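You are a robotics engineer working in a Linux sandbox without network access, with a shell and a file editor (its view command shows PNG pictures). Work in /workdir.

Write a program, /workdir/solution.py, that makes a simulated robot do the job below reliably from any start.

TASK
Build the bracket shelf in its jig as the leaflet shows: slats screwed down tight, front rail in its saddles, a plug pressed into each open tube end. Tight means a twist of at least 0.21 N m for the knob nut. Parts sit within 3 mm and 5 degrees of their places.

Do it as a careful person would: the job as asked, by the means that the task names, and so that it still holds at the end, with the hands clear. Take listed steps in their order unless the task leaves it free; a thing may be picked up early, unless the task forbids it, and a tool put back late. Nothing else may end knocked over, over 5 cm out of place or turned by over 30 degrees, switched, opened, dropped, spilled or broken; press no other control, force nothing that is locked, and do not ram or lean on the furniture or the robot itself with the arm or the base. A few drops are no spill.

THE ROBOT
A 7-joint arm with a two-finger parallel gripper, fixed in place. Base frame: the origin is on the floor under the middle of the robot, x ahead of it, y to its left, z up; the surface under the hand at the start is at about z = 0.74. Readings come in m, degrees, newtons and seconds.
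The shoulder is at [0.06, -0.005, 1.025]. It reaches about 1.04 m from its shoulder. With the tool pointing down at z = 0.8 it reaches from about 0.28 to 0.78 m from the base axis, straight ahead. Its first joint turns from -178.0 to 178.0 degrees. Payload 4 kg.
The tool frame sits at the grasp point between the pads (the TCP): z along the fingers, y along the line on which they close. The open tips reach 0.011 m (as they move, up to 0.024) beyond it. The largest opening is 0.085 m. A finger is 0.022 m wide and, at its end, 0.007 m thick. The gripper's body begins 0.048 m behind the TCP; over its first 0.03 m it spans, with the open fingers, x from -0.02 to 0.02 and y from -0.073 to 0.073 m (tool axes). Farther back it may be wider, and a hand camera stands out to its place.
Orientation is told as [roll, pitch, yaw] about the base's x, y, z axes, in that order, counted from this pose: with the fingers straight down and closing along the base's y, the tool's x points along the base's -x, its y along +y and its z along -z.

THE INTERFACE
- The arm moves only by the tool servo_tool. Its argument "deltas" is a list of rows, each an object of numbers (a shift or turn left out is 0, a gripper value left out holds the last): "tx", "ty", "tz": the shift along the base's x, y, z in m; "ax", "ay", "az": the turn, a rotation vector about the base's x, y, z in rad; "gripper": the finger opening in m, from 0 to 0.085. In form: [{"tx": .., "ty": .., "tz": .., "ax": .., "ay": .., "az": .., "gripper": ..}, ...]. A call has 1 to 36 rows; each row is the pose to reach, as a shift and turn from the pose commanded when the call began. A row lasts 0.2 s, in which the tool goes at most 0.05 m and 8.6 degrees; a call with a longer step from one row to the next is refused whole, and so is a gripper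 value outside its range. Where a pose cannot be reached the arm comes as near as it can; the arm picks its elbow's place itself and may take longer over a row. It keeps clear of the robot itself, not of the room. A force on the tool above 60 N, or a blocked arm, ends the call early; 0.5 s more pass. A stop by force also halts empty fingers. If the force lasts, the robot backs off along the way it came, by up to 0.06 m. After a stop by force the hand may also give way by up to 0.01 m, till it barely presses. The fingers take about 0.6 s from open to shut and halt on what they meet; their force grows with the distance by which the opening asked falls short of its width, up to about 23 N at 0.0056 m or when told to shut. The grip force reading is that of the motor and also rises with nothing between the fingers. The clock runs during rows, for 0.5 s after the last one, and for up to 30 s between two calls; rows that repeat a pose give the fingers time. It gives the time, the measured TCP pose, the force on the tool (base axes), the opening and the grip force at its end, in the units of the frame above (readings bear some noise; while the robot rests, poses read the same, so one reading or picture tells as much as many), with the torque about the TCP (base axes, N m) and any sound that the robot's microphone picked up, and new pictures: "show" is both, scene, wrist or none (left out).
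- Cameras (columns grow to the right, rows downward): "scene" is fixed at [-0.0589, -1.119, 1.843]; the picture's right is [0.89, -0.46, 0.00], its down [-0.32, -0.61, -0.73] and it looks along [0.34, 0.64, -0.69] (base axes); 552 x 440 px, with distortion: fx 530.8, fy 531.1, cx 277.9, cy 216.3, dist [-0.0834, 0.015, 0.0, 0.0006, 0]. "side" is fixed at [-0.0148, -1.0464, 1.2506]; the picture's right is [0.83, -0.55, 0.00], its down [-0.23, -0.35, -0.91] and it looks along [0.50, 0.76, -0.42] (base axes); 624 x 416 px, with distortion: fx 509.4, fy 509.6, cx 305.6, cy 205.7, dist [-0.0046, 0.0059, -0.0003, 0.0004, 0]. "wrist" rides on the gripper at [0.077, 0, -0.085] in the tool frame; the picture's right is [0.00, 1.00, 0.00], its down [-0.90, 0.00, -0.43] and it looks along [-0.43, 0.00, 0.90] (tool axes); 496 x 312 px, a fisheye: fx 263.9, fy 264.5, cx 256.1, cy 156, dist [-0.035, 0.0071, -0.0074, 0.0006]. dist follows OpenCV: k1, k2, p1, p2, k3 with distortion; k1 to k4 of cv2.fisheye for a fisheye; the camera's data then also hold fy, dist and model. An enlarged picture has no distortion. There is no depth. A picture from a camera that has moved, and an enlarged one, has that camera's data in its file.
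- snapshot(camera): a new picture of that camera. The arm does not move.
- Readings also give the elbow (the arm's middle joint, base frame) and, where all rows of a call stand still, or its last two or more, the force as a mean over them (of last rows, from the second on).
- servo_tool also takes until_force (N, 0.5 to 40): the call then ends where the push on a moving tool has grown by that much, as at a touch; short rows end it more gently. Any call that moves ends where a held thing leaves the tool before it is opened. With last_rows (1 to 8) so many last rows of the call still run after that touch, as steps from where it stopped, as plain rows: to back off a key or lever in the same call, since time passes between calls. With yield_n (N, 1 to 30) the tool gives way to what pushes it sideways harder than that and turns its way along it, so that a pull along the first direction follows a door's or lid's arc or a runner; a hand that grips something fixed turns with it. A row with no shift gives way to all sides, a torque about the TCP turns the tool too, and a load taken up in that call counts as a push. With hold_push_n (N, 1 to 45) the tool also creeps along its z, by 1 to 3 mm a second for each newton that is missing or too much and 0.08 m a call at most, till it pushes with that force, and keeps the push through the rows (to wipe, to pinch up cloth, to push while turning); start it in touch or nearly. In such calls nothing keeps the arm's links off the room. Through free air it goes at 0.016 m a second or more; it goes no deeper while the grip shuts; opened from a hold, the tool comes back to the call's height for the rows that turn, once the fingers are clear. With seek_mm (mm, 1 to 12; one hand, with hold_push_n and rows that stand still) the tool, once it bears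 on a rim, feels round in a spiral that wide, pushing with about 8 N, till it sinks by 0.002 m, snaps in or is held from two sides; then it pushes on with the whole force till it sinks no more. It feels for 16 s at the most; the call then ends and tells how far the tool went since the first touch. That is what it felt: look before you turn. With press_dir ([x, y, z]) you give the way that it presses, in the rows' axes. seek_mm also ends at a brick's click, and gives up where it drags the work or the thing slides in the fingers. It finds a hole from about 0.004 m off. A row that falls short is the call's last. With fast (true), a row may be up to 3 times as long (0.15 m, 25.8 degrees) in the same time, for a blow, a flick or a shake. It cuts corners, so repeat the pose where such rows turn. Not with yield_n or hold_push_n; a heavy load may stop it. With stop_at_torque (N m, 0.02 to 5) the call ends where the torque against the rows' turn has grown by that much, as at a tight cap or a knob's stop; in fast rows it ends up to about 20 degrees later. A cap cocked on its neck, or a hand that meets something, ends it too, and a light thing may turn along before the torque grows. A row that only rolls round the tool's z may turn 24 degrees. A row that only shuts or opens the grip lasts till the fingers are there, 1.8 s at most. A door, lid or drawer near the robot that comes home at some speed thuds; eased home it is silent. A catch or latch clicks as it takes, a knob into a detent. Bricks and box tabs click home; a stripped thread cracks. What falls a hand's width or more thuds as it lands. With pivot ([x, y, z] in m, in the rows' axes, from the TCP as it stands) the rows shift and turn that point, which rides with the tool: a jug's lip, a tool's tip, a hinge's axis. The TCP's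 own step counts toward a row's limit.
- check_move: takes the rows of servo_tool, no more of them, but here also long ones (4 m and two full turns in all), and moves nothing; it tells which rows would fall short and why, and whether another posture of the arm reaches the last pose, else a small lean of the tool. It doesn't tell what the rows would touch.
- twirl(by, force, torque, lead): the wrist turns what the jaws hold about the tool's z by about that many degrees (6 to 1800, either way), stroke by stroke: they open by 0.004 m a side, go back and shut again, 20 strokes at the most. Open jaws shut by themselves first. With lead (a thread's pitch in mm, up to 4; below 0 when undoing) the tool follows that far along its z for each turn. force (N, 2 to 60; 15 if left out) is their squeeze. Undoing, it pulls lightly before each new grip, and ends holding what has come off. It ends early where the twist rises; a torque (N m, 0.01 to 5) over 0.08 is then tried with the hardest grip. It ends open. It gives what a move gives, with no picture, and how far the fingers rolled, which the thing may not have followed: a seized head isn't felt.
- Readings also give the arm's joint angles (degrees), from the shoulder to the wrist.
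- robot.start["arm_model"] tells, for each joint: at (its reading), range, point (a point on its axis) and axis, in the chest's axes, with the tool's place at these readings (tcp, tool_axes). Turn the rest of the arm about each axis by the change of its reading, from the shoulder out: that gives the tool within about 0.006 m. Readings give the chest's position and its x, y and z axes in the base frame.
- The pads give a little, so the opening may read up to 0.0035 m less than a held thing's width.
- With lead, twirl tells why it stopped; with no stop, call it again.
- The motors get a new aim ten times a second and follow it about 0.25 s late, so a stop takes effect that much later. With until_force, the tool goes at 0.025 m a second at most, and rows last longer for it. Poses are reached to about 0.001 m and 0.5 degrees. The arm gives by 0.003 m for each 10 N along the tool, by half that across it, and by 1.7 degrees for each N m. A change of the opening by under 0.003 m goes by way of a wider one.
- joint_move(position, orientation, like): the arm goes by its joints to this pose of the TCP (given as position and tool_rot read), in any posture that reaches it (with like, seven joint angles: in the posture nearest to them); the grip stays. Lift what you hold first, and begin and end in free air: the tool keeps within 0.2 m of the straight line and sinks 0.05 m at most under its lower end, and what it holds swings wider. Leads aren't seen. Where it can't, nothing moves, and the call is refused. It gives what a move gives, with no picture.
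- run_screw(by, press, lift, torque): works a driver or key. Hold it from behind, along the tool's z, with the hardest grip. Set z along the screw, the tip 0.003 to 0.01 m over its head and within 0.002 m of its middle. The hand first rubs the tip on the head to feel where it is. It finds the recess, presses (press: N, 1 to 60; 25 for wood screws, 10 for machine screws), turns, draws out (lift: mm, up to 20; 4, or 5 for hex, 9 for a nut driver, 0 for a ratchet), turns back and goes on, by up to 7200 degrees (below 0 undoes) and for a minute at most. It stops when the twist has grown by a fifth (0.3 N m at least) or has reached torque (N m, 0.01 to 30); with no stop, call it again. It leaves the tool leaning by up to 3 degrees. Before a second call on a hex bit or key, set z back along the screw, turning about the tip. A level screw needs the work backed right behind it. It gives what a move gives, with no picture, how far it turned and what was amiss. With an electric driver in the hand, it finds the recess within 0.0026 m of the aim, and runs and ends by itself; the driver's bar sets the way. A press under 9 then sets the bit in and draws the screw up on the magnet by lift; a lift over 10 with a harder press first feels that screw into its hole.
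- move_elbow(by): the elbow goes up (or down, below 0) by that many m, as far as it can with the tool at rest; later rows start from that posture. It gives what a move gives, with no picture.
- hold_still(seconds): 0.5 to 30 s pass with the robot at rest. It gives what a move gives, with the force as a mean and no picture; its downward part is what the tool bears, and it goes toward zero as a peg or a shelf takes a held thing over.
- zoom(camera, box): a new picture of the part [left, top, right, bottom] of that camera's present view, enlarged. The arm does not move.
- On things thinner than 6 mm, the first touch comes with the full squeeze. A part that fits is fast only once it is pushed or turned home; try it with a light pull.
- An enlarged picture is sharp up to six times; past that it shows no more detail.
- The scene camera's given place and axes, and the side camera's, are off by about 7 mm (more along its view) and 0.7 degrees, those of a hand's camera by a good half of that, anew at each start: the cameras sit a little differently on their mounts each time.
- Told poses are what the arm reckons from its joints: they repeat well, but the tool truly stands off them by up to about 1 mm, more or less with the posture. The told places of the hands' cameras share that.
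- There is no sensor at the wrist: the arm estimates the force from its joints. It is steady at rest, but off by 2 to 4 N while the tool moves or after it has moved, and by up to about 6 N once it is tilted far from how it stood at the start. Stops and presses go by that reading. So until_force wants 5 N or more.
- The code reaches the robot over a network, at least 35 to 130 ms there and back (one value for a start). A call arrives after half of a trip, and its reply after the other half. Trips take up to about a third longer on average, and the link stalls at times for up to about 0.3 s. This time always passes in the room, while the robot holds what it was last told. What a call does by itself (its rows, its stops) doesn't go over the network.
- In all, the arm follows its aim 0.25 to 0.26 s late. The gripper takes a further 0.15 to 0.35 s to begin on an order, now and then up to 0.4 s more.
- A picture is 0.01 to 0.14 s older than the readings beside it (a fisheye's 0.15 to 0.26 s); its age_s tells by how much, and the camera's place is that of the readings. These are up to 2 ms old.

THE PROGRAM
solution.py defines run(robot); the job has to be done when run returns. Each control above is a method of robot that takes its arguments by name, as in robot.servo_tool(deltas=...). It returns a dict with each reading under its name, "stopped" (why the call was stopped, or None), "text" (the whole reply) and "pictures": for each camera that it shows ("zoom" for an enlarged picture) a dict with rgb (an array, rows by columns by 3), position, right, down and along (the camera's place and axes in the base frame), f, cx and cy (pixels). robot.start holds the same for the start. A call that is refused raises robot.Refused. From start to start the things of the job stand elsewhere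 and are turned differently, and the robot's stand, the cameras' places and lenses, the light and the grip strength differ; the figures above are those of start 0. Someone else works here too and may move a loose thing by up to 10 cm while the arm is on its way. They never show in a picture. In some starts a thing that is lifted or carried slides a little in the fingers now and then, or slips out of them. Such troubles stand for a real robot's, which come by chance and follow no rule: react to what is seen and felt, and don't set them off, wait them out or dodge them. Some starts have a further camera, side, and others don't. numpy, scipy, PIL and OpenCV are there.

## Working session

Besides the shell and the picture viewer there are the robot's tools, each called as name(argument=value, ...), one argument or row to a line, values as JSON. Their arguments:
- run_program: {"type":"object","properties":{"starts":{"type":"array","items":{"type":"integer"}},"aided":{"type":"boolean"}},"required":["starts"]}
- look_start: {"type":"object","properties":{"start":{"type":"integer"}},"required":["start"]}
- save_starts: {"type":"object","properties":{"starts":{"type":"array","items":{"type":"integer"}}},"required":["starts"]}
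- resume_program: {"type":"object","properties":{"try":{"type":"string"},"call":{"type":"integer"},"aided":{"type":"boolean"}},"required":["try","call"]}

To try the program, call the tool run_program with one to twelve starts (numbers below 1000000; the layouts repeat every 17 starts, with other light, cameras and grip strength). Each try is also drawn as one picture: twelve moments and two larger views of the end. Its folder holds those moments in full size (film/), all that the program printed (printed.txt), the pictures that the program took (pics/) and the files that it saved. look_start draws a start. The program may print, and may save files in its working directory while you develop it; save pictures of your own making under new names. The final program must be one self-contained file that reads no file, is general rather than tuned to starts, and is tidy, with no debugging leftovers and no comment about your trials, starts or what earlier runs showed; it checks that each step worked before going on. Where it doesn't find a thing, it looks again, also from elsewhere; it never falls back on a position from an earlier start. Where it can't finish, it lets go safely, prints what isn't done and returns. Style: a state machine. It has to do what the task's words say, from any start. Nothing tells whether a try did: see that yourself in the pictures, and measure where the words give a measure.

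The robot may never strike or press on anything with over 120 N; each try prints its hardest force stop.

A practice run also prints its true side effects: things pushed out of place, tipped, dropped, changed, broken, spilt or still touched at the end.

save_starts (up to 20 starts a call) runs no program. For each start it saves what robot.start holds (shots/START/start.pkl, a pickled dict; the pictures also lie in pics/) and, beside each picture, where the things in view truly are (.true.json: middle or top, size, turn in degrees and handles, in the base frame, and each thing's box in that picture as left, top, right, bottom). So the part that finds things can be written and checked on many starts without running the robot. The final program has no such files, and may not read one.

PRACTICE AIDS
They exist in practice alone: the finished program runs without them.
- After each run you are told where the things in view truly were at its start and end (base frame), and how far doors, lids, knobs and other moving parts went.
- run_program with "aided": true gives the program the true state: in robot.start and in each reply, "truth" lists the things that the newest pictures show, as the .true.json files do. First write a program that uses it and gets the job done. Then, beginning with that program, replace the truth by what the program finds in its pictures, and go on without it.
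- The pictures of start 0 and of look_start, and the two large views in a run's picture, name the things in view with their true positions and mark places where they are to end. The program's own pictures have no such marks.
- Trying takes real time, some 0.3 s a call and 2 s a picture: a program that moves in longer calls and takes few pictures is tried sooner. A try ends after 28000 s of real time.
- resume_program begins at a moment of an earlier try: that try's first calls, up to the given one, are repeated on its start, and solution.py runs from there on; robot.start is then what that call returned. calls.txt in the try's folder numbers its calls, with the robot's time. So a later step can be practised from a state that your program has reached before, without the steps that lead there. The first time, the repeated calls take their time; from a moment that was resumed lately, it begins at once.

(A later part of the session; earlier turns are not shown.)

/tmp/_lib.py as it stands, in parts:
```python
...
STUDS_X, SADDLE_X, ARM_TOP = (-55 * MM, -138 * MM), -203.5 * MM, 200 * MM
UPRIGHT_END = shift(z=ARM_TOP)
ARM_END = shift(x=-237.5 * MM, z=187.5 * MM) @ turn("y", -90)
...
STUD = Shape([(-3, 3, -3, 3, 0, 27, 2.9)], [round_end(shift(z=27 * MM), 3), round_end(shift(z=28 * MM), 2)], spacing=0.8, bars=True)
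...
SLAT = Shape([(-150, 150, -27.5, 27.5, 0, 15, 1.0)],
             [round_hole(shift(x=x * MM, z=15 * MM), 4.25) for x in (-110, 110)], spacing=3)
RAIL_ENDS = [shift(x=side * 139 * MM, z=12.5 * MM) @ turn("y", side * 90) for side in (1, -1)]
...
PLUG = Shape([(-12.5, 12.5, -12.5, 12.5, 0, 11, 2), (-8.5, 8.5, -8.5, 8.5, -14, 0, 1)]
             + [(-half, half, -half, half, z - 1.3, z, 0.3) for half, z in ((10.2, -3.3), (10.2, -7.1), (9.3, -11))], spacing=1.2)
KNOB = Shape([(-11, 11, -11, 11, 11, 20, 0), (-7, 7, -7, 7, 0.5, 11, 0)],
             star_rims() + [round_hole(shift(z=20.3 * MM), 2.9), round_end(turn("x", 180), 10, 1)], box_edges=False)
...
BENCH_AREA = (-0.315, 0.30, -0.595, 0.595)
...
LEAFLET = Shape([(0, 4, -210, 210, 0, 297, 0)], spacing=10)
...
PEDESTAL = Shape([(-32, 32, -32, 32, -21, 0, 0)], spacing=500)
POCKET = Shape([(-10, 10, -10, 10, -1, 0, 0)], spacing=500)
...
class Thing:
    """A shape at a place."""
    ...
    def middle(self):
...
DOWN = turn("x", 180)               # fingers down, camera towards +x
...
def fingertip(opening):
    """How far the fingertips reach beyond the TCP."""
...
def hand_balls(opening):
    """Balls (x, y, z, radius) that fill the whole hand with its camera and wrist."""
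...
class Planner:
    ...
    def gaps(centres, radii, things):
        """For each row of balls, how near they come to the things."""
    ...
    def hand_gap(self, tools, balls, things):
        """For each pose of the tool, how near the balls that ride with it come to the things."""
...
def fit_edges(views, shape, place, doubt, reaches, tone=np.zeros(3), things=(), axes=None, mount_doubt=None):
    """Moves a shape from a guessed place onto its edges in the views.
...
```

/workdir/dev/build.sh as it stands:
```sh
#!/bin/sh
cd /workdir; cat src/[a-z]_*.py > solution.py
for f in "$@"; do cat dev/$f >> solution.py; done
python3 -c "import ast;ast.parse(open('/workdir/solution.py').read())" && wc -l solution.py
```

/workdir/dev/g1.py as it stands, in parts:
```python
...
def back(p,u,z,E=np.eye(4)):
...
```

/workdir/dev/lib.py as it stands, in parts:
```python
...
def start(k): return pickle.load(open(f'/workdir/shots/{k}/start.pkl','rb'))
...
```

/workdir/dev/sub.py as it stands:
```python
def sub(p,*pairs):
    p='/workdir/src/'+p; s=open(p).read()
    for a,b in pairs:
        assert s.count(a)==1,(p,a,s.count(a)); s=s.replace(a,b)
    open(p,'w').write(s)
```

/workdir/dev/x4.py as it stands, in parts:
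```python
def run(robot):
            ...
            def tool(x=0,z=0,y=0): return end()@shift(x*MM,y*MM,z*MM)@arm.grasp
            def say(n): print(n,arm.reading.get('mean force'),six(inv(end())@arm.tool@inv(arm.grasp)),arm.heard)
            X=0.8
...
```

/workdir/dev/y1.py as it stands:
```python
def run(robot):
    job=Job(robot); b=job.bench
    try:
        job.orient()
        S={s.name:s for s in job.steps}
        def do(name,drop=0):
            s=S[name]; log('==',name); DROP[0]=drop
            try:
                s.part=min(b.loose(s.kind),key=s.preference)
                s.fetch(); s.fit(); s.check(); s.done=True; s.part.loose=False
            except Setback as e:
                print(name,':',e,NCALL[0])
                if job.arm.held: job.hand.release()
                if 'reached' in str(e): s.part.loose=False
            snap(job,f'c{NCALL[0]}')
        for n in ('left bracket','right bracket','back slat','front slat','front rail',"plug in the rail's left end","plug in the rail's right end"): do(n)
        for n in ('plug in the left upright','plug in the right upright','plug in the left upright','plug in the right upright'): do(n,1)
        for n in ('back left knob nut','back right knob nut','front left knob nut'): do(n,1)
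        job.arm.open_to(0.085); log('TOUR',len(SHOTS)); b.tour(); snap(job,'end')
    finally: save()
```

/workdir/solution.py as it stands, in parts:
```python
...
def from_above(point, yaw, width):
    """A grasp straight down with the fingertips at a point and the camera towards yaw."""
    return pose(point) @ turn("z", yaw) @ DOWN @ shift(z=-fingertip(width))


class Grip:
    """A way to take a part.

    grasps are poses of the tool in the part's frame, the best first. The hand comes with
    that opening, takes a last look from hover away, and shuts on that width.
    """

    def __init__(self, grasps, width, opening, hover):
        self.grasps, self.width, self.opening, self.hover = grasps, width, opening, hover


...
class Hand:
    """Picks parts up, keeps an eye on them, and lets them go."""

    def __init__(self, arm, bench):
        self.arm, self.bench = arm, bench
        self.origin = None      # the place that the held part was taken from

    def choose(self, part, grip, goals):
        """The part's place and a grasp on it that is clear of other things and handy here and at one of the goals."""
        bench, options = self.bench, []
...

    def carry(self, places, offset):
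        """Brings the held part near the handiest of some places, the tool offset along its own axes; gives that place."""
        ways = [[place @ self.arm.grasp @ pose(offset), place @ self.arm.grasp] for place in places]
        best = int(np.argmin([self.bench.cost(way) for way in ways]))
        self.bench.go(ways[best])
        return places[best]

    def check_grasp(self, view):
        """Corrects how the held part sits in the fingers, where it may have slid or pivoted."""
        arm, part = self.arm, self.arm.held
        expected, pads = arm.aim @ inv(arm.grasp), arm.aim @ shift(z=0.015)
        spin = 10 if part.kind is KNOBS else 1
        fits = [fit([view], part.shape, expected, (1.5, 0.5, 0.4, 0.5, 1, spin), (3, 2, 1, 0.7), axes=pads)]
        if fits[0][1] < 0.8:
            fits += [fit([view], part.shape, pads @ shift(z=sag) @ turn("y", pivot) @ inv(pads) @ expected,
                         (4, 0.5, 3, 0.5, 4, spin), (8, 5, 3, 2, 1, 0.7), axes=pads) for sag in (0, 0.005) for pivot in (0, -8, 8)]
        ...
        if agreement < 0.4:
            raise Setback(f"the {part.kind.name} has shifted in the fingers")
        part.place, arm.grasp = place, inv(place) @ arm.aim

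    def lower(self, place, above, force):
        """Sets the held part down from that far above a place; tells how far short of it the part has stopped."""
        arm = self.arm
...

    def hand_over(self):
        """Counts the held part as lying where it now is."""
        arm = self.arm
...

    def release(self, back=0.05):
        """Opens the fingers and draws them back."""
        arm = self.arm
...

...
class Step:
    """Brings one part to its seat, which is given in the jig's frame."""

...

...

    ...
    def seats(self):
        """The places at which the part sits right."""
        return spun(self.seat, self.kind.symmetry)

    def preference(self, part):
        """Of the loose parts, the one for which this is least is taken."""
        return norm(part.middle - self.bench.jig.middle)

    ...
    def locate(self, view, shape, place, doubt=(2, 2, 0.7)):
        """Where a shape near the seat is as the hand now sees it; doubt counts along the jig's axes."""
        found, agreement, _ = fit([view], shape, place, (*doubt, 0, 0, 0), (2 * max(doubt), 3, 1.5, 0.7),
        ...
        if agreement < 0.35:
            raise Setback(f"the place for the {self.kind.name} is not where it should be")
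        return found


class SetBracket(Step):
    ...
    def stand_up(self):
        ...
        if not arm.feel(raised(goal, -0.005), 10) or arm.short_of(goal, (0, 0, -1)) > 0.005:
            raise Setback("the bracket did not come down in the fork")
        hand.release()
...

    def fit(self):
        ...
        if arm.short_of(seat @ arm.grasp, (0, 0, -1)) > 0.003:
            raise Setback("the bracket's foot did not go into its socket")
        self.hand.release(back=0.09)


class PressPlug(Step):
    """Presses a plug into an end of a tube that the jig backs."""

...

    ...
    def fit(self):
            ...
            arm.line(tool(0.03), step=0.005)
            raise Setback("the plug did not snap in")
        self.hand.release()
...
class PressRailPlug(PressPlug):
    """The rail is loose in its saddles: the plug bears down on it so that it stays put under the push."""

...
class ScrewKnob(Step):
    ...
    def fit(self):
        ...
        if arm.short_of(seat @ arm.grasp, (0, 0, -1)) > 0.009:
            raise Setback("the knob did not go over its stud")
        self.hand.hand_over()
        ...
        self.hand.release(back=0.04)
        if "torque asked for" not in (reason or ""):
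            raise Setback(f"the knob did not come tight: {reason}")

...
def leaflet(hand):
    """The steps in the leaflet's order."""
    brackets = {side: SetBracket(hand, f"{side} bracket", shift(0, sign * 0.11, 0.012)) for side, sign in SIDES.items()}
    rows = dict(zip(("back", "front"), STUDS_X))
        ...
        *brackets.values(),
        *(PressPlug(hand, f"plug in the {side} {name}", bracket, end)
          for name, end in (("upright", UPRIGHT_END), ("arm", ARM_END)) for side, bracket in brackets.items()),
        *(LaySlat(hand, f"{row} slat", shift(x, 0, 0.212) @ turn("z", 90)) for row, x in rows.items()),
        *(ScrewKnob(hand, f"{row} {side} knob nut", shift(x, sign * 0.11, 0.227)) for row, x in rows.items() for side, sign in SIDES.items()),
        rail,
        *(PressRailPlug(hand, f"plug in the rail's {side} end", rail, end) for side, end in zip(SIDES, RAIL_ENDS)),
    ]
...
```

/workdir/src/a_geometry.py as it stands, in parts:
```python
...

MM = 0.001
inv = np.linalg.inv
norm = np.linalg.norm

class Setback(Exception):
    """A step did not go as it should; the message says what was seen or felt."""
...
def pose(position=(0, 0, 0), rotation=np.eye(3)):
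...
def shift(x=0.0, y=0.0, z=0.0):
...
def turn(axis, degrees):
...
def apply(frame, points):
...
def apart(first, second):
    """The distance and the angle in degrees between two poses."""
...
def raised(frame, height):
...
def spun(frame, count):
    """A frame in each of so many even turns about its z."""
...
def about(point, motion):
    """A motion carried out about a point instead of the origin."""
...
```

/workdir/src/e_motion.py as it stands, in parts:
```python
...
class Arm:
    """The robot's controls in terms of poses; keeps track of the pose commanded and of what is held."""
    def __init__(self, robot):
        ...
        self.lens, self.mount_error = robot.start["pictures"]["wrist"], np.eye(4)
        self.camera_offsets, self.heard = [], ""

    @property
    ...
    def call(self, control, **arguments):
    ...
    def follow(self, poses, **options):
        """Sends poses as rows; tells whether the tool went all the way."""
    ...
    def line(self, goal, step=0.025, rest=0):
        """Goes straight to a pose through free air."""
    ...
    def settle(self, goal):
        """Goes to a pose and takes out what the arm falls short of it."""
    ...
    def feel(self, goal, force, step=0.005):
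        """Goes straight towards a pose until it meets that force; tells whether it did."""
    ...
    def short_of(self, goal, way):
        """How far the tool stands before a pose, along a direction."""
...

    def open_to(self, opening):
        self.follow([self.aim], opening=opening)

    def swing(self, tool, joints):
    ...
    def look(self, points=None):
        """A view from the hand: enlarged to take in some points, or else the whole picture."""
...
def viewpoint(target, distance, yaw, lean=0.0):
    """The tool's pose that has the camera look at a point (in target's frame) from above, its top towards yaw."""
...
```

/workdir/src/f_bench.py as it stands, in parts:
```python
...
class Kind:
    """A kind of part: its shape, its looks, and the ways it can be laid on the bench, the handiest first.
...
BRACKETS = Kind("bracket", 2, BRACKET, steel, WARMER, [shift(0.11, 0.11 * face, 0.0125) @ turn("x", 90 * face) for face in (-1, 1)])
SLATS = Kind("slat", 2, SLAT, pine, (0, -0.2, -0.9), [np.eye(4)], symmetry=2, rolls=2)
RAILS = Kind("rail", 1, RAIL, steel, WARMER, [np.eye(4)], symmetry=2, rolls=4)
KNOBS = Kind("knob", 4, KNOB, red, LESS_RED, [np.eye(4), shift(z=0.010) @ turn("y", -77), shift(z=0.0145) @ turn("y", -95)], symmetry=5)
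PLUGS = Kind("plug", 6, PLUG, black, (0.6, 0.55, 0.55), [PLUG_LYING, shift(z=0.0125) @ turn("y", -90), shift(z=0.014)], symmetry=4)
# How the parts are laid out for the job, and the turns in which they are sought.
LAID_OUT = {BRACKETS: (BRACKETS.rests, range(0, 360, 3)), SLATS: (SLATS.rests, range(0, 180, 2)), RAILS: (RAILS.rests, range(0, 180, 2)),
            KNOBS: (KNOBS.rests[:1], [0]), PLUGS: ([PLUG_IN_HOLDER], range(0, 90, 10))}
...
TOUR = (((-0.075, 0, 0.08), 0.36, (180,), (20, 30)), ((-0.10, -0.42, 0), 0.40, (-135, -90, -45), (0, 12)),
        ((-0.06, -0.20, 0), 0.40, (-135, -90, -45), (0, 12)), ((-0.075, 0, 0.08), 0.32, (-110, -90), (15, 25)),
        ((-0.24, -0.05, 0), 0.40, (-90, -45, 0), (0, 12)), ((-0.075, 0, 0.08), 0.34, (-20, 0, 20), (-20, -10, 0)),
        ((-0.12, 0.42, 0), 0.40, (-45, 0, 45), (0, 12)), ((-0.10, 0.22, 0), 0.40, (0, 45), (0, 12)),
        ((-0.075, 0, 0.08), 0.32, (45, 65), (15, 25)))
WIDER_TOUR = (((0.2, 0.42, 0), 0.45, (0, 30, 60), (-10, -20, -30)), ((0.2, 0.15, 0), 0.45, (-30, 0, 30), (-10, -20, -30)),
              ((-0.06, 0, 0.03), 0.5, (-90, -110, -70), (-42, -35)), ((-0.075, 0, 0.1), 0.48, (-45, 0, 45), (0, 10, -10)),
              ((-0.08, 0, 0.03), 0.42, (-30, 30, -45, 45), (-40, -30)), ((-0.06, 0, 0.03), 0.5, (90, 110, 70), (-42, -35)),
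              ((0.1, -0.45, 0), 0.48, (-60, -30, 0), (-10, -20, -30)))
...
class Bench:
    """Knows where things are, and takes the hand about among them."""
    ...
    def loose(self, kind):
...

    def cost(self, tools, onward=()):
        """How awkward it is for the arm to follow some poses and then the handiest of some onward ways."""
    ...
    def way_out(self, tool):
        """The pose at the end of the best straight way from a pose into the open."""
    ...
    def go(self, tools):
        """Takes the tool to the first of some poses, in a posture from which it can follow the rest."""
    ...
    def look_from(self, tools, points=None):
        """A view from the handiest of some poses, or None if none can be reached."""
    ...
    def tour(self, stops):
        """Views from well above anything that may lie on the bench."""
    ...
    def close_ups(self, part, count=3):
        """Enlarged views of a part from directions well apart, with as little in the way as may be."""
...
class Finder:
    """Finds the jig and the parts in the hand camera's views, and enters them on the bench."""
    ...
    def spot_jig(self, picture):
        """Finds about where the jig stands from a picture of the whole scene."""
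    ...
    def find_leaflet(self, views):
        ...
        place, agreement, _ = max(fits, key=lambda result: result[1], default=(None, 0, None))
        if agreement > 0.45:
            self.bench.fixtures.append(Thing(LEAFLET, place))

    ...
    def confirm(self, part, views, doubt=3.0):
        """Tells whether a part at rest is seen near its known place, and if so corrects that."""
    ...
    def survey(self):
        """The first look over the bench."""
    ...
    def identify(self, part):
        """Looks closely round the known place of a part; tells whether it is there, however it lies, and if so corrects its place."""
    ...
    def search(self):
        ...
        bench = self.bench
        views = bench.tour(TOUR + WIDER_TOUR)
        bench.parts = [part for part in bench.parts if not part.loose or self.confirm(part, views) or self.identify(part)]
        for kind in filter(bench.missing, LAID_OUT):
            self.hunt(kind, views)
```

```bash
cd /workdir; cp -r src old/src_3; cat > src/g_hand.py <<'E'
# ---------------------------------------------------------------- handling parts

def from_above(point, yaw, width):
    """A grasp straight down with the fingertips at a point and the camera towards yaw."""
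    return pose(point) @ turn("z", yaw) @ DOWN @ shift(z=-fingertip(width))


def slant(tool):
    """By how many degrees the fingers are turned away from straight down."""
    return np.degrees(np.arccos(np.clip(-tool[2, 2], -1, 1)))


def over_floor(tool, balls):
    """Whether the hand stays above the floor of the frame that its pose is given in."""
    return slant(tool) < 70 and (apply(tool, balls[:, :3])[:, 2] - balls[:, 3]).min() > 0.5 * MM


class Grip:
    """A way to take a part.

    A grasp is a demerit and the pose of the tool in the part's frame. The hand comes with
    that opening, takes a last look from hover away, and shuts on that width.
    """

    def __init__(self, grasps, width, opening, hover):
        self.grasps, self.width, self.opening, self.hover = grasps, width, opening, hover


def pinch(frames, depths, width, opening, hover):
    """Closes along the y of one of some frames, from any side, with the fingertips one of some depths past its origin."""
    return Grip([(4 * i + 4 * j, frame @ turn("y", tilt) @ from_above((0, 0, -depth * MM), yaw, width))
                 for i, frame in enumerate(frames) for j, depth in enumerate(depths)
                 for tilt in range(0, 360, 15) for yaw in (0, 180)], width, opening, hover)


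BRACKET_BY_SIDE = Grip([(abs(tilt) + yaw / 45, shift(-0.076, 0, 0.1875) @ turn("x", 90 * face) @ turn("y", tilt)
                         @ from_above((0, 0, (abs(tilt) / 5.5 - 9.5) * MM), yaw, 0.025))
                        for yaw in (0, 180) for face in (1, -1) for tilt in (0, -15, 15, -30, 30)], 0.025, 0.045, 0.1)
BRACKET_BY_TOP = Grip([(0, from_above((-0.076, 0, 0.179), 0, 0.025))], 0.025, 0.06, 0.09)
SLAT_BY_EDGES = Grip([(2 * i + 6 * j, from_above((x, 0, z), 0, 0.055))
                      for i, x in enumerate((0.032, 0.05, 0.01)) for j, z in enumerate((0.003, 0.0075))], 0.055, 0.065, 0.08)
RAIL_BY_MIDDLE = Grip([(8 * i, from_above((x, 0, 0.008), 0, 0.025)) for i, x in enumerate((0, 0.03))], 0.025, 0.042, 0.1)
KNOB_BY_HEAD = Grip([(0, from_above((0, 0, 0.009), yaw, 0.029)) for yaw in (90, -90)], 0.029, 0.045, 0.06)
PLUG_BY_TOP = Grip([(0, from_above((0, 0, 0.002), 0, 0.025))], 0.025, 0.042, 0.05)
PLUG_ASLANT = Grip([(0, shift(-0.003, 0, 0.0105) @ turn("y", 50) @ from_above((0, 0, 0), 180, 0.025))], 0.025, 0.042, 0.05)
PLUG_BY_SIDE = Grip([(0, shift(-0.0095, 0, 0.0135) @ turn("y", 90) @ from_above((0, 0, 0), 180, 0.025))], 0.025, 0.042, 0.05)

# The grip that a part is laid ready for, and the grips for one that lies awkwardly.
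HANDY = {BRACKETS: BRACKET_BY_SIDE, SLATS: SLAT_BY_EDGES, RAILS: RAIL_BY_MIDDLE, KNOBS: KNOB_BY_HEAD, PLUGS: PLUG_BY_SIDE}
ANYHOW = {
    BRACKETS: [pinch([shift(x, 0, 0.1875) @ turn("x", roll) for x in (-0.076, -0.11, -0.036) for roll in (90, 0)]
                     + [shift(z=0.145) @ turn("z", spin) for spin in (90, 0)], (9, 4), 0.025, 0.045, 0.1)],
    SLATS: [pinch([shift(x, 0, 0.0075) for x in (0, 0.04, 0.075)], (4, 0), 0.055, 0.065, 0.08),
            pinch([shift(x, y, 0.0075) @ turn("x", 90) for x in (0, 0.04, 0.075) for y in (-0.015, 0.015)], (8,), 0.015, 0.032, 0.08)],
    RAILS: [pinch([shift(x, 0, 0.0125) @ turn("x", roll) for x in (0, 0.035, 0.07) for roll in (0, 90)], (8, 3), 0.025, 0.042, 0.1)],
    KNOBS: [pinch([shift(z=z) for z in (0.0155, 0.012, 0.019)], (7, 3, 0), 0.029, 0.045, 0.06)],
    PLUGS: [pinch([shift(z=z) for z in (0.0055, 0.0095, 0.0015)], (7, 3, 0), 0.025, 0.042, 0.05)],
}


class Hand:
    """Picks parts up, keeps an eye on them, and lets them go."""

    def __init__(self, finder):
        self.finder, self.bench, self.arm = finder, finder.bench, finder.arm
        self.origin = None      # the place that the held part was taken from

    def choose(self, part, grip, goals):
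        """The part's place and a grasp on it that is clear of other things and handy here and at one of the goals, or None."""
        bench, gap, options = self.bench, self.bench.planner.hand_gap, []
        wide, shut, floor = hand_balls(grip.opening), hand_balls(grip.width), inv(bench.jig.place)
        for place, (demerit, grasp) in itertools.product(spun(part.place, part.kind.symmetry), grip.grasps):
            tool = place @ grasp
            if over_floor(floor @ tool, shut) and over_floor(floor @ tool, wide):
                down = [tool @ shift(z=-back) for back in (grip.hover, 0.6 * grip.hover, 0.03, 0.015, 0)]
                up = [raised(tool, height) for height in (0, 0.025, 0.05)]
                room = min(gap(down, wide, bench.things(bench.top)).min(), gap(up, shut, bench.things(part, bench.top)).min())
                if room > 1.2 * MM:
                    options.append((demerit + 60 / (room / MM + 1) + (slant(tool) / 15) ** 2, [down[0], tool, up[-1]], place, grasp))
        best = np.inf, None
        for penalty, way, place, grasp in sorted(options, key=lambda option: option[0]):
            if penalty < best[0]:
                onward = [[raised(goal @ grasp, 0.05), goal @ grasp] for goal in goals]
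                best = min(best, (penalty + bench.cost(way, onward), (place, grasp)), key=lambda pair: pair[0])
        return best[1]

    def pick(self, part, grip, goals=(), away=UP):
        """Takes a part that is to go to one of some places, after a last look at it; tells whether the grip can get at it."""
        arm, bench, name = self.arm, self.bench, part.kind.name
        choice = self.choose(part, grip, goals)
        if choice is None:
            return False
        part.place, grasp = choice
        arm.open_to(grip.opening)
        tool = part.place @ grasp
        bench.go([tool @ shift(z=-grip.hover), tool, raised(tool, 0.05)])
        if not self.finder.confirm(part, [arm.look(part.corners)], 2.5):
            raise Setback(f"the {name} is no longer where it was seen")
        tool = part.place @ grasp
        arm.line(tool @ shift(z=-0.035))
        if arm.feel(tool, 10):
            raise Setback(f"the fingers met something beside the {name}")
        arm.open_to(0)
        if not -0.004 < arm.opening - grip.width < 0.003:
            raise Setback(f"the fingers shut to {arm.opening / MM:.0f} mm on the {name}")
        self.origin = part.place
        bench.parts.remove(part)
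        bench.fixtures += [Thing(POCKET, holder.place) for holder in bench.fixtures
                           if holder.shape is PEDESTAL and apart(holder.place, part.place)[0] < 0.01]
        arm.held, arm.grasp = part, grasp @ pose((inv(tool) @ arm.tool)[:3, 3] * [1, 0, 1])
        arm.line(pose(0.05 * away) @ arm.aim, step=0.012)
        return True

    def carry(self, places, offset):
        """Brings the held part near the handiest of some places, the tool offset along its own axes; gives that place."""
        ways = [[place @ self.arm.grasp @ pose(offset), place @ self.arm.grasp] for place in places]
        best = int(np.argmin([self.bench.cost(way) for way in ways]))
        self.bench.go(ways[best])
        return places[best]

    def check_grasp(self, view):
        """Corrects how the held part sits in the fingers, where it may have slid or pivoted."""
        arm, part = self.arm, self.arm.held
        expected, pads = arm.aim @ inv(arm.grasp), arm.aim @ shift(z=0.015)
        spin = 10 if part.kind is KNOBS else 1
        fits = [fit_edges([view], part.shape, expected, (1.5, 0.5, 0.4, 0.5, 1, spin), (3, 2, 1, 0.7), axes=pads)]
        if fits[0][1] < 0.8:
            fits += [fit_edges([view], part.shape, pads @ shift(z=sag) @ turn("y", pivot) @ inv(pads) @ expected,
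                               (4, 0.5, 3, 0.5, 4, spin), (8, 5, 3, 2, 1, 0.7), axes=pads) for sag in (0, 0.005) for pivot in (0, -8, 8)]
        place, agreement, _ = max(fits, key=lambda result: result[1] + 0.08 * (result is fits[0]))
        if agreement < 0.4:
            raise Setback(f"the {part.kind.name} has shifted in the fingers")
        part.place, arm.grasp = place, inv(place) @ arm.aim

    def lower(self, place, above, force):
        """Sets the held part down from that far above a place; tells how far short of it the part has stopped."""
        arm = self.arm
        goal = place @ arm.grasp
        arm.settle(raised(goal, above))
        arm.feel(raised(goal, -0.003), force, step=0.004)
        return arm.short_of(goal, -UP)

    def hand_over(self):
        """Counts the held part as lying where it now is."""
        arm = self.arm
        if arm.held:
            arm.held.place = arm.tool @ inv(arm.grasp)
            self.bench.parts.append(arm.held)
            arm.held = None

    def release(self, back=0.05):
        """Opens the fingers and draws them back."""
        arm = self.arm
        self.hand_over()
        arm.open_to(min(arm.opening + 0.016, 0.065))
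        arm.line(arm.aim @ shift(z=-back), step=0.015)

    def free_place(self, rest):
        """Where the held part can lie on the bench the way rest says, handy for this grasp and for the next; or None."""
        arm, bench, kind = self.arm, self.bench, self.arm.held.kind
        balls, others = arm.balls(arm.opening + 0.02), bench.things(bench.top)
        next_grasp = min(HANDY[kind].grasps + [(40, arm.grasp)], key=lambda pair: pair[0] + slant(rest @ pair[1]))[1]
        best = np.inf, None
        for rank, places in enumerate(bench.free_places(kind, rest)):
            if 2 * rank > best[0] - 10:
                break
            for place in places:
                way, onward = ([raised(tool, 0.05), tool, tool @ shift(z=-0.05)] for tool in (place @ arm.grasp, place @ next_grasp))
                if bench.planner.hand_gap(way + onward, balls, others).min() > 0.015:
                    best = min(best, (2 * rank + bench.cost(way, [onward]), place), key=lambda pair: pair[0])
        return best[1]

    def put_down(self):
        """Lays the held part on the bench as handily as its grasp allows, or else back where it was taken from."""
        arm, part = self.arm, self.arm.held
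        rests = [twin for rest in part.kind.rests for twin in spun(rest, part.kind.symmetry)
                 if over_floor(raised(twin @ arm.grasp, 0.003), hand_balls(arm.opening))]
        place = next((place for place in map(self.free_place, rests) if place is not None), self.origin)
        self.bench.go([raised(place @ arm.grasp, 0.05), place @ arm.grasp])
        self.lower(place, 0.025, 6)
        self.release()
        part.place = place

    def rearrange(self, part):
        """Takes a part in whatever way it can be got at, and lays it down more handily; tells whether that could be done."""
        for rest, grip in itertools.product(part.kind.rests, ANYHOW[part.kind]):
            balls = hand_balls(grip.width)
            grasps = [(demerit + (slant(rest @ grasp) / 15) ** 2, grasp) for demerit, grasp in grip.grasps if over_floor(rest @ grasp, balls)]
            if self.pick(part, Grip(grasps, grip.width, grip.opening, grip.hover)):
                self.put_down()
                return True
        return False

    def clear(self, away):
        """Gets the hand empty and into the open; what it holds is first drawn away in that direction."""
        arm = self.arm
        if arm.held:
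            arm.feel(pose(0.04 * away) @ arm.aim, 15)
            self.put_down()
        elif arm.shut:
            arm.open_to(min(arm.opening + 0.016, 0.065))
        arm.line(self.bench.way_out(arm.aim), step=0.015)


E
cat > src/h_steps.py <<'E'
# ---------------------------------------------------------------- the leaflet's steps

SIDES = {"left": 1, "right": -1}


class Step:
    """Brings one part to its seat, which is given in the jig's frame."""

    kind = grip = None
    base = None     # the step whose part this one may push out of place

    def __init__(self, hand, name, seat):
        self.hand, self.arm, self.bench = hand, hand.arm, hand.bench
        self.name, self.local_seat = name, seat
        self.part, self.tries = None, 0
        self.caught = self.done = False     # a part that has caught must not be pulled at

    @property
    def seat(self):
        return self.bench.jig.place @ self.local_seat

    @property
    def seats(self):
        """The places at which the part sits right."""
        return spun(self.seat, self.kind.symmetry)

    def at_seat(self, place):
        return apart(place, self.seat)[0] < 0.016

    def away(self, place):
        """The direction in which a part comes away from a place."""
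        return self.seat[:3, 2] if self.at_seat(place) else UP

    def preference(self, part):
        """Of the loose parts, the one for which this is least is taken."""
        return norm(part.middle - self.bench.jig.middle)

    def reopen(self):
        self.done, self.part.loose = False, True

    def fetch(self):
        """Takes the part; tells whether it lies so that this can be done."""
        return self.hand.pick(self.part, self.grip, self.seats, self.away(self.part.place))

    def fit(self):
        """Brings the held part to its seat."""
        raise NotImplementedError

    def secure(self):
        """Makes the seated part fast, where that is a job of its own."""

    def glance(self):
        """A view of the seat from where the hand has let go."""
        return self.arm.look(apply(self.seat, (1.5 if self.kind.small else 1) * self.kind.shape.points(1)))

    def offset(self, views, doubt=(2, 2, 1)):
        """How far from its seat the views show the part, along the jig's axes; infinite if they do not show it."""
        part, jig = self.part, self.bench.jig.place
        seated = Thing(part.shape, min(self.seats, key=lambda seat: apart(seat, part.place)[1]))
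        place, agreement, _ = fit_edges(views, part.shape, seated.place, (*doubt, 1, 1, 30 if self.kind is KNOBS else 1),
                                        (2.5 * max(doubt), 3, 1.5, 1), things=self.bench.things(part), axes=pose(seated.middle, jig[:3, :3]))
        return (Thing(part.shape, place).middle - seated.middle) @ jig[:3, :3] if agreement > 0.4 else np.full(3, np.inf)

    def check(self):
        """Tells whether the part is seen where it belongs: at a glance, or else from other sides."""
        part = self.part
        if norm(self.offset([self.glance()])) > 0.003 and norm(self.offset(self.bench.close_ups(part))) > 0.003:
            return False
        part.place = min(self.seats, key=lambda seat: apart(seat, part.place)[1])
        return True

    def locate(self, view, shape, place, doubt=(2, 2, 0.7)):
        """Where a shape near the seat is as the hand now sees it; doubt counts along the jig's axes."""
        found, agreement, _ = fit_edges([view], shape, place, (*doubt, 0, 0, 0), (2 * max(doubt), 3, 1.5, 0.7),
                                        things=[self.arm.held, *(part for part in self.bench.parts if part.kind is SLATS)],
                                        axes=self.bench.jig.place)
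        if agreement < 0.35:
            raise Setback(f"the place for the {self.kind.name} is not where it should be")
        return found

    def set_down(self, seat, above):
        """Lowers the held part into its seat, and feels for the way in if it stops short."""
        arm = self.arm
        if self.hand.lower(seat, above, 8) > 0.004:
            arm.follow([arm.aim] * 10, hold_push_n=10, seek_mm=3)
            if arm.short_of(seat @ arm.grasp, -UP) > 0.004:
                raise Setback(f"the {self.kind.name} did not go down into its place")
            arm.feel(seat @ arm.grasp, 8, step=0.002)
        self.hand.release(back=0.08)


class SetBracket(Step):
    kind, grip = BRACKETS, BRACKET_BY_TOP
    twin = None     # the step of the other bracket

    def preference(self, part):
        return super().preference(part) - part.upright

    def fetch(self):
        side = np.sign(self.part.place[2, 1])
        if not self.part.upright and self.twin.done and side * self.twin.local_seat[1, 3] > 0:
            # The fork that this bracket needs is taken, so the seated bracket changes sides first.
            self.twin.reopen()
            self.part = self.twin.part
        return (self.part.upright or self.stand_up(side)) and super().fetch()

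    def stand_up(self, side):
        """Takes the bracket by its side and stands it across the jig's fork on that side, to be taken from above."""
        arm, hand = self.arm, self.hand
        rest = (self.bench.jig.place @ shift(-0.171, side * 0.11, 0.198) @ turn("z", side * 12) @ turn("y", 5)
                @ shift(0.12, 0, -0.175))
        if not hand.pick(self.part, BRACKET_BY_SIDE, [rest]):
            return False
        self.bench.go([raised(rest @ arm.grasp, 0.06), rest @ arm.grasp])
        hand.check_grasp(arm.look())
        goal = rest @ arm.grasp
        arm.line(raised(goal, 0.012))
        if not arm.feel(raised(goal, -0.005), 10) or arm.short_of(goal, -UP) > 0.005:
            raise Setback("the bracket did not come down in the fork")
        hand.release()
        arm.line(raised(arm.aim, 0.1))
        return True

    def fit(self):
        arm, seat = self.arm, self.seat
        hover = seat @ shift(-0.025, 0, 0.05) @ arm.grasp
        if apart(arm.aim, hover)[0] < 0.1:
            arm.line(hover)
        else:
            self.bench.go([hover, seat @ arm.grasp])
        self.hand.check_grasp(arm.look())
        leaning = shift(x=-0.0015) @ about((0, 0, 0.1875), turn("y", -2.5)) @ arm.grasp
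        arm.line(seat @ shift(-0.015, 0, 0.034) @ arm.grasp)
        arm.settle(raised(seat @ leaning, 0.034))
        if not arm.feel(raised(seat @ leaning, 0.016), 15):
            arm.feel(raised(seat @ arm.grasp, -0.002), 15)
        if arm.short_of(seat @ arm.grasp, -UP) > 0.003:
            raise Setback("the bracket's foot did not go into its socket")
        self.hand.release(back=0.09)


class PressPlug(Step):
    """Presses a plug into an end of a tube that the jig backs."""

    kind = PLUGS

    def __init__(self, hand, name, tube, end):
        super().__init__(hand, name, max(spun(tube.local_seat @ end, 4), key=lambda seat: seat[2, 0]))
        self.base, self.level = tube, self.local_seat[2, 0] > 0.5
        self.grip = PLUG_BY_SIDE if self.level else PLUG_BY_TOP

    def preference(self, part):
        return norm(part.middle[:2]) + (part.upright == self.level)

    def fetch(self):
        hand, part = self.hand, self.part
        if not self.level:
            return super().fetch() or hand.pick(part, PLUG_ASLANT, self.seats)
        if part.upright and hand.pick(part, PLUG_ASLANT):
            hand.put_down()
        return hand.pick(part, self.grip, [self.seat], self.away(part.place))

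    def fit(self):
        arm, tube = self.arm, self.base
        seat = self.hand.carry([self.seat], (0.045, 0, -0.012)) if self.level else self.hand.carry(self.seats, (-0.025, 0, -0.03))
        view = arm.look(np.vstack([apply(place, PLUG.points(1)) for place in (seat, arm.aim @ inv(arm.grasp))]))
        self.hand.check_grasp(view)
        mouth = self.locate(view, tube.kind.shape, tube.seat) @ inv(tube.seat) @ seat

        def tool(out, up=0.0):
            return raised(mouth @ shift(z=out) @ arm.grasp, up)

        arm.line(tool(0.028))
        arm.settle(tool(0.018))
        arm.heard = ""
        try:
            self.press(tool, -mouth[:3, 2])
        finally:
            self.caught = "snap" in arm.heard
            if self.caught:
                self.hand.hand_over()
        if not self.caught:
            raise Setback("the plug did not snap in")
        self.hand.release()

    def press(self, tool, way):
        """Pushes the plug home; tool gives the tool's pose with the plug so far out of the tube and so far up."""
        arm = self.arm
        arm.feel(tool(-0.001), 6, step=0.003)
        if arm.short_of(tool(0), way) > 0.004:
            arm.follow([arm.aim] * 10, hold_push_n=12, seek_mm=3, press_dir=way.tolist())
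        for overshoot in (0.005, 0.008):
            if "snap" not in arm.heard and arm.short_of(tool(0), way) < 0.004:
                arm.follow([pose(overshoot * way) @ arm.tool] * 2)
        arm.follow([arm.tool])


class PressRailPlug(PressPlug):
    """The rail is loose in its saddles: the plug bears down on it so that it stays put under the push."""

    def press(self, tool, way):
        arm = self.arm
        arm.line(tool(0, 0.0005), step=0.003, rest=2)
        unloaded, pushed = arm.reading["mean force"][2], 0.0
        for down in (0.006, 0.008):
            arm.follow([tool(-pushed, -down / 2)] + [tool(-pushed, -down)] * 3)
            if arm.reading["mean force"][2] - unloaded < 5:
                break
            arm.follow([tool(-pushed - push, -down) for push in (0.002, 0.004, 0.006, 0.006)])
            pushed = -arm.short_of(tool(0), way)
            if "snap" in arm.heard:
                break
        arm.follow([raised(arm.tool, 0.0005)])
        if "snap" in arm.heard:
            arm.settle(pose((self.seat @ arm.grasp)[:3, 3], arm.aim[:3, :3]))

    def check(self):
        along = self.offset([self.glance()], (2, 4, 1))[1]
        if 0.0015 < abs(along) < np.inf:
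            self.base.slide(-along)
        return super().check()


class LaySlat(Step):
    kind, grip = SLATS, SLAT_BY_EDGES

    def fit(self):
        arm = self.arm
        seat = self.hand.carry(self.seats, (0, -0.05, -0.05))
        self.hand.check_grasp(arm.look())
        stud = seat @ shift(x=0.11)
        view = arm.look(apply(stud, [(0, 0, 0), (0, 0, 0.028), (0, 0.05, 0.065), (0, 0.08, 0.065)]))
        self.hand.check_grasp(view)
        self.set_down(self.locate(view, STUD, stud) @ shift(x=-0.11), 0.032)


class ScrewKnob(Step):
    kind, grip = KNOBS, KNOB_BY_HEAD
    TORQUE = 0.32

    @property
    def seats(self):
        return spun(self.seat, 8)

    def fit(self):
        arm = self.arm
        seat = self.hand.carry(self.seats, (-0.025, 0, -0.03))
        view = arm.look(np.vstack([apply(seat, [(0, 0, 0), (0, 0, 0.013)]), apply(arm.aim @ inv(arm.grasp), 1.4 * KNOB.points(1))]))
        self.hand.check_grasp(view)
        seat = raised(self.locate(view, STUD, raised(seat, -0.015)), 0.015)
        arm.line(raised(seat @ arm.grasp, 0.022))
        if self.hand.lower(seat, 0.016, 6) > 0.009:
            arm.follow([arm.aim] * 6, hold_push_n=8, seek_mm=3)
        if arm.short_of(seat @ arm.grasp, -UP) > 0.009:
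            raise Setback("the knob did not go over its stud")
        self.hand.hand_over()
        self.caught = True

    def secure(self):
        arm = self.arm
        if not arm.shut:
            self.hand.reach([raised(seat, self.part.place[2, 3] - seat[2, 3]) for seat in self.seats], self.grip)
        for _ in range(6):
            reason = arm.call("twirl", by=1800, lead=1.0, torque=self.TORQUE)["stopped"]
            arm.aim = arm.tool
            if reason:
                break
        self.hand.release(back=0.04)
        if "torque asked for" not in (reason or ""):
            raise Setback(f"the knob did not come tight: {reason}")
        self.part.place = self.seat


class LayRail(Step):
    kind, grip = RAILS, RAIL_BY_MIDDLE

    def fit(self):
        self.set_down(self.hand.carry(self.seats, (0, 0, -0.05)), 0.018)

    def slide(self, distance):
        """Moves the rail along in its saddles, to the jig's left."""
        arm = self.arm
        self.hand.reach(self.seats, self.grip)
        arm.open_to(0)
        arm.line(pose(distance * self.bench.jig.place[:3, 1]) @ raised(arm.aim, MM), step=0.002, rest=2)
        self.hand.release()

    def glance(self):
        tools = [viewpoint(self.seat, 0.25, yaw, lean) for yaw in (90, -90) for lean in (0, 10, -10)]
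        return self.bench.look_from(tools) or super().glance()


def leaflet(hand):
    """The steps in the leaflet's order."""
    brackets = {side: SetBracket(hand, f"{side} bracket", shift(0, sign * 0.11, 0.012)) for side, sign in SIDES.items()}
    brackets["left"].twin, brackets["right"].twin = brackets["right"], brackets["left"]
    rows = dict(zip(("back", "front"), STUDS_X))
    rail = LayRail(hand, "front rail", shift(SADDLE_X, 0, 0.212) @ turn("z", 90))
    return [
        *brackets.values(),
        *(PressPlug(hand, f"plug in the {side} {name}", bracket, end)
          for name, end in (("upright", UPRIGHT_END), ("arm", ARM_END)) for side, bracket in brackets.items()),
        *(LaySlat(hand, f"{row} slat", shift(x, 0, 0.212) @ turn("z", 90)) for row, x in rows.items()),
        *(ScrewKnob(hand, f"{row} {side} knob nut", shift(x, sign * 0.11, 0.227)) for row, x in rows.items() for side, sign in SIDES.items()),
        rail,
        *(PressRailPlug(hand, f"plug in the rail's {side} end", rail, end) for side, end in zip(SIDES, RAIL_ENDS)),
    ]


E
cat > src/i_machine.py <<'E'
# ---------------------------------------------------------------- the state machine

State = enum.Enum("State", "ORIENT CHOOSE FETCH REARRANGE FIT SECURE CHECK RECOVER SEARCH INSPECT FINISH END")


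class Job:
    """Each state is a method that gives the next state; a setback leads to RECOVER."""

    TRIES = 10      # for each step

    def __init__(self, robot):
        self.arm = Arm(robot)
        self.bench = Bench(self.arm)
        self.finder = Finder(self.bench)
        self.hand = Hand(self.finder)
        self.steps = leaflet(self.hand)
        self.step, self.oriented = self.steps[0], False

    def run(self, state=State.ORIENT):
        while state is not State.END:
            try:
                state = getattr(self, state.name.lower())()
            except Setback as setback:
                print(f"{self.step.name}: {setback}")
                state = self.try_again(State.RECOVER if self.oriented else State.ORIENT)

    def try_again(self, state):
        self.step.tries += 1
        return state if self.step.tries < self.TRIES else State.FINISH

    def orient(self):
        """Finds the jig and everything on the bench; each new try looks from elsewhere."""
        arm, tries = self.arm, self.step.tries
        cameras = sorted(arm.robot.start["pictures"])
        camera = cameras[tries % len(cameras)]
        if tries:
            arm.line(shift(y=0.12 * (-1) ** tries) @ arm.aim)
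        self.finder.spot_jig(arm.call("snapshot", camera=camera)["pictures"][camera])
        self.finder.survey()
        self.oriented = True
        return State.SEARCH if any(map(self.bench.missing, LAID_OUT)) else State.CHOOSE

    def choose(self):
        """Takes the first step that is not done, and a part for it."""
        self.step = step = next((step for step in self.steps if not step.done), self.steps[-1])
        if step.done:
            return State.INSPECT
        parts = self.bench.loose(step.kind)
        if not parts:
            raise Setback(f"no {step.kind.name} is in sight")
        step.part = min(parts, key=lambda part: (not step.at_seat(part.place), step.preference(part)))
        step.caught &= step.at_seat(step.part.place)
        return State.SECURE if step.caught else State.FETCH

    def fetch(self):
        return State.FIT if self.step.fetch() else State.REARRANGE

    def rearrange(self):
        """Lays a part that cannot be taken as it lies so that it can."""
        part = self.step.part
        if not self.hand.rearrange(part):
            raise Setback(f"the {part.kind.name} cannot be reached")
        return self.try_again(State.CHOOSE if self.finder.identify(part) else State.SEARCH)

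    def fit(self):
        self.step.fit()
        return State.SECURE

    def secure(self):
        self.step.secure()
        return State.CHECK

    def check(self):
        step = self.step
        if not step.check():
            raise Setback(f"the {step.kind.name} is not seen at its place")
        step.done, step.part.loose = True, False
        return State.CHOOSE

    def recover(self):
        self.free_hand()
        return State.SEARCH

    def search(self):
        """Brings what is known of the bench up to date."""
        base = self.step.base
        if base and not base.check():
            base.reopen()
        self.finder.search()
        return State.CHOOSE

    def inspect(self):
        """Looks whether the rail, which nothing holds down, has stayed in its saddles."""
        if not self.step.base.check():
            raise Setback("the rail has left its saddles")
        return State.FINISH

    def finish(self):
        """Leaves the hand empty and clear of the work, and says what is not done."""
        arm = self.arm
        with contextlib.suppress(Setback):
            if self.oriented:
                self.free_hand()
        with contextlib.suppress(Setback):
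            if arm.held:
                arm.feel(raised(arm.aim, -0.4), 6)
                self.hand.release()
        for step in self.steps:
            if not step.done:
                print(f"not done: {step.name}")
        return State.END

    def free_hand(self):
        arm = self.arm
        self.hand.clear(self.step.away(arm.tool @ inv(arm.grasp)) if arm.held else UP)


def run(robot):
    Job(robot).run()
E
python3 - <<'E'
exec(open('/workdir/dev/sub.py').read())
sub('a_geometry.py',("MM = 0.001\n","MM = 0.001\nUP = np.array([0, 0, 1.0])\n"))
sub('e_motion.py',("""        self.camera_offsets, self.heard = [], \"\"
""","""        self.camera_offsets, self.heard, self.shut = [], \"\", False
"""),("""    def open_to(self, opening):
        self.follow""","""    def open_to(self, opening):
        self.shut = opening == 0
        self.follow"""))
sub('g_hand.py',("""    def carry(self, places, offset):""","""    def reach(self, places, grip):
        \"\"\"Brings the open fingers round a seated part, which is at any of some places.\"\"\"
        arm = self.arm
        ways = [[place @ grip.grasps[0][1] @ shift(z=-back) for back in (0.04, 0)] for place in places]
        way = min(ways, key=self.bench.cost)
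        arm.open_to(grip.opening)
        self.bench.go(way)
        if arm.feel(way[-1], 10):
            raise Setback("the fingers met something")

    def carry(self, places, offset):"""))
sub('f_bench.py',("""    def cost(self, tools, onward=()):""","""    def free_places(self, kind, rest):
        \"\"\"For spots on the bench top, the nearest to the hand first, the turns in which a part has room to rest there.\"\"\"
        x0, x1, y0, y1 = BENCH_AREA
        room, others = 0.055 if kind.small else 0.025, self.things(self.top)
        spots = [self.jig.place @ shift(x, y) for x in np.arange(x0, x1, 0.04) for y in np.arange(y0, y1, 0.04)]
        turns = np.array([turned @ rest for turned in spun(np.eye(4), 8)])
        points = np.array([apply(turned, kind.shape.points(0.025)) for turned in turns])
        for spot in sorted(spots, key=lambda spot: apart(spot, self.arm.aim)[0]):
            x, y, _ = (points + (inv(self.jig.place) @ spot)[:3, 3]).T
            inside = np.min([x - x0, x1 - x, y - y0, y1 - y], axis=(0, 1)) > room
            if inside.any() and self.planner.gaps(spot[None, None, :3, 3], 0, others) > room:
                free = inside & (self.planner.gaps(apply(spot, points), 0, others) > room)
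                if free.any():
                    yield spot @ turns[free]

    def cost(self, tools, onward=()):"""),
("""SLATS = Kind("slat", 2, SLAT, pine, (0, -0.2, -0.9), [np.eye(4)], symmetry=2, rolls=2)""",
 """SLATS = Kind("slat", 2, SLAT, pine, (0, -0.2, -0.9), [np.eye(4), shift(z=0.0225) @ turn("x", 55)], symmetry=2, rolls=2)"""),
("SLATS: (SLATS.rests, range","SLATS: (SLATS.rests[:1], range"),
("""        if agreement > 0.45:
            self.bench.fixtures.append(Thing(LEAFLET, place))""","""        if agreement > 0.45:
            self.bench.fixtures.append(Thing(LEAFLET, place))"""),
("""        views = bench.tour(TOUR + WIDER_TOUR)
""","""        views = bench.tour(TOUR + WIDER_TOUR)
        if not any(thing.shape is LEAFLET for thing in bench.fixtures):
            self.find_leaflet(views)
"""))
E
dev/build.sh
```

```text
1902 solution.py
```

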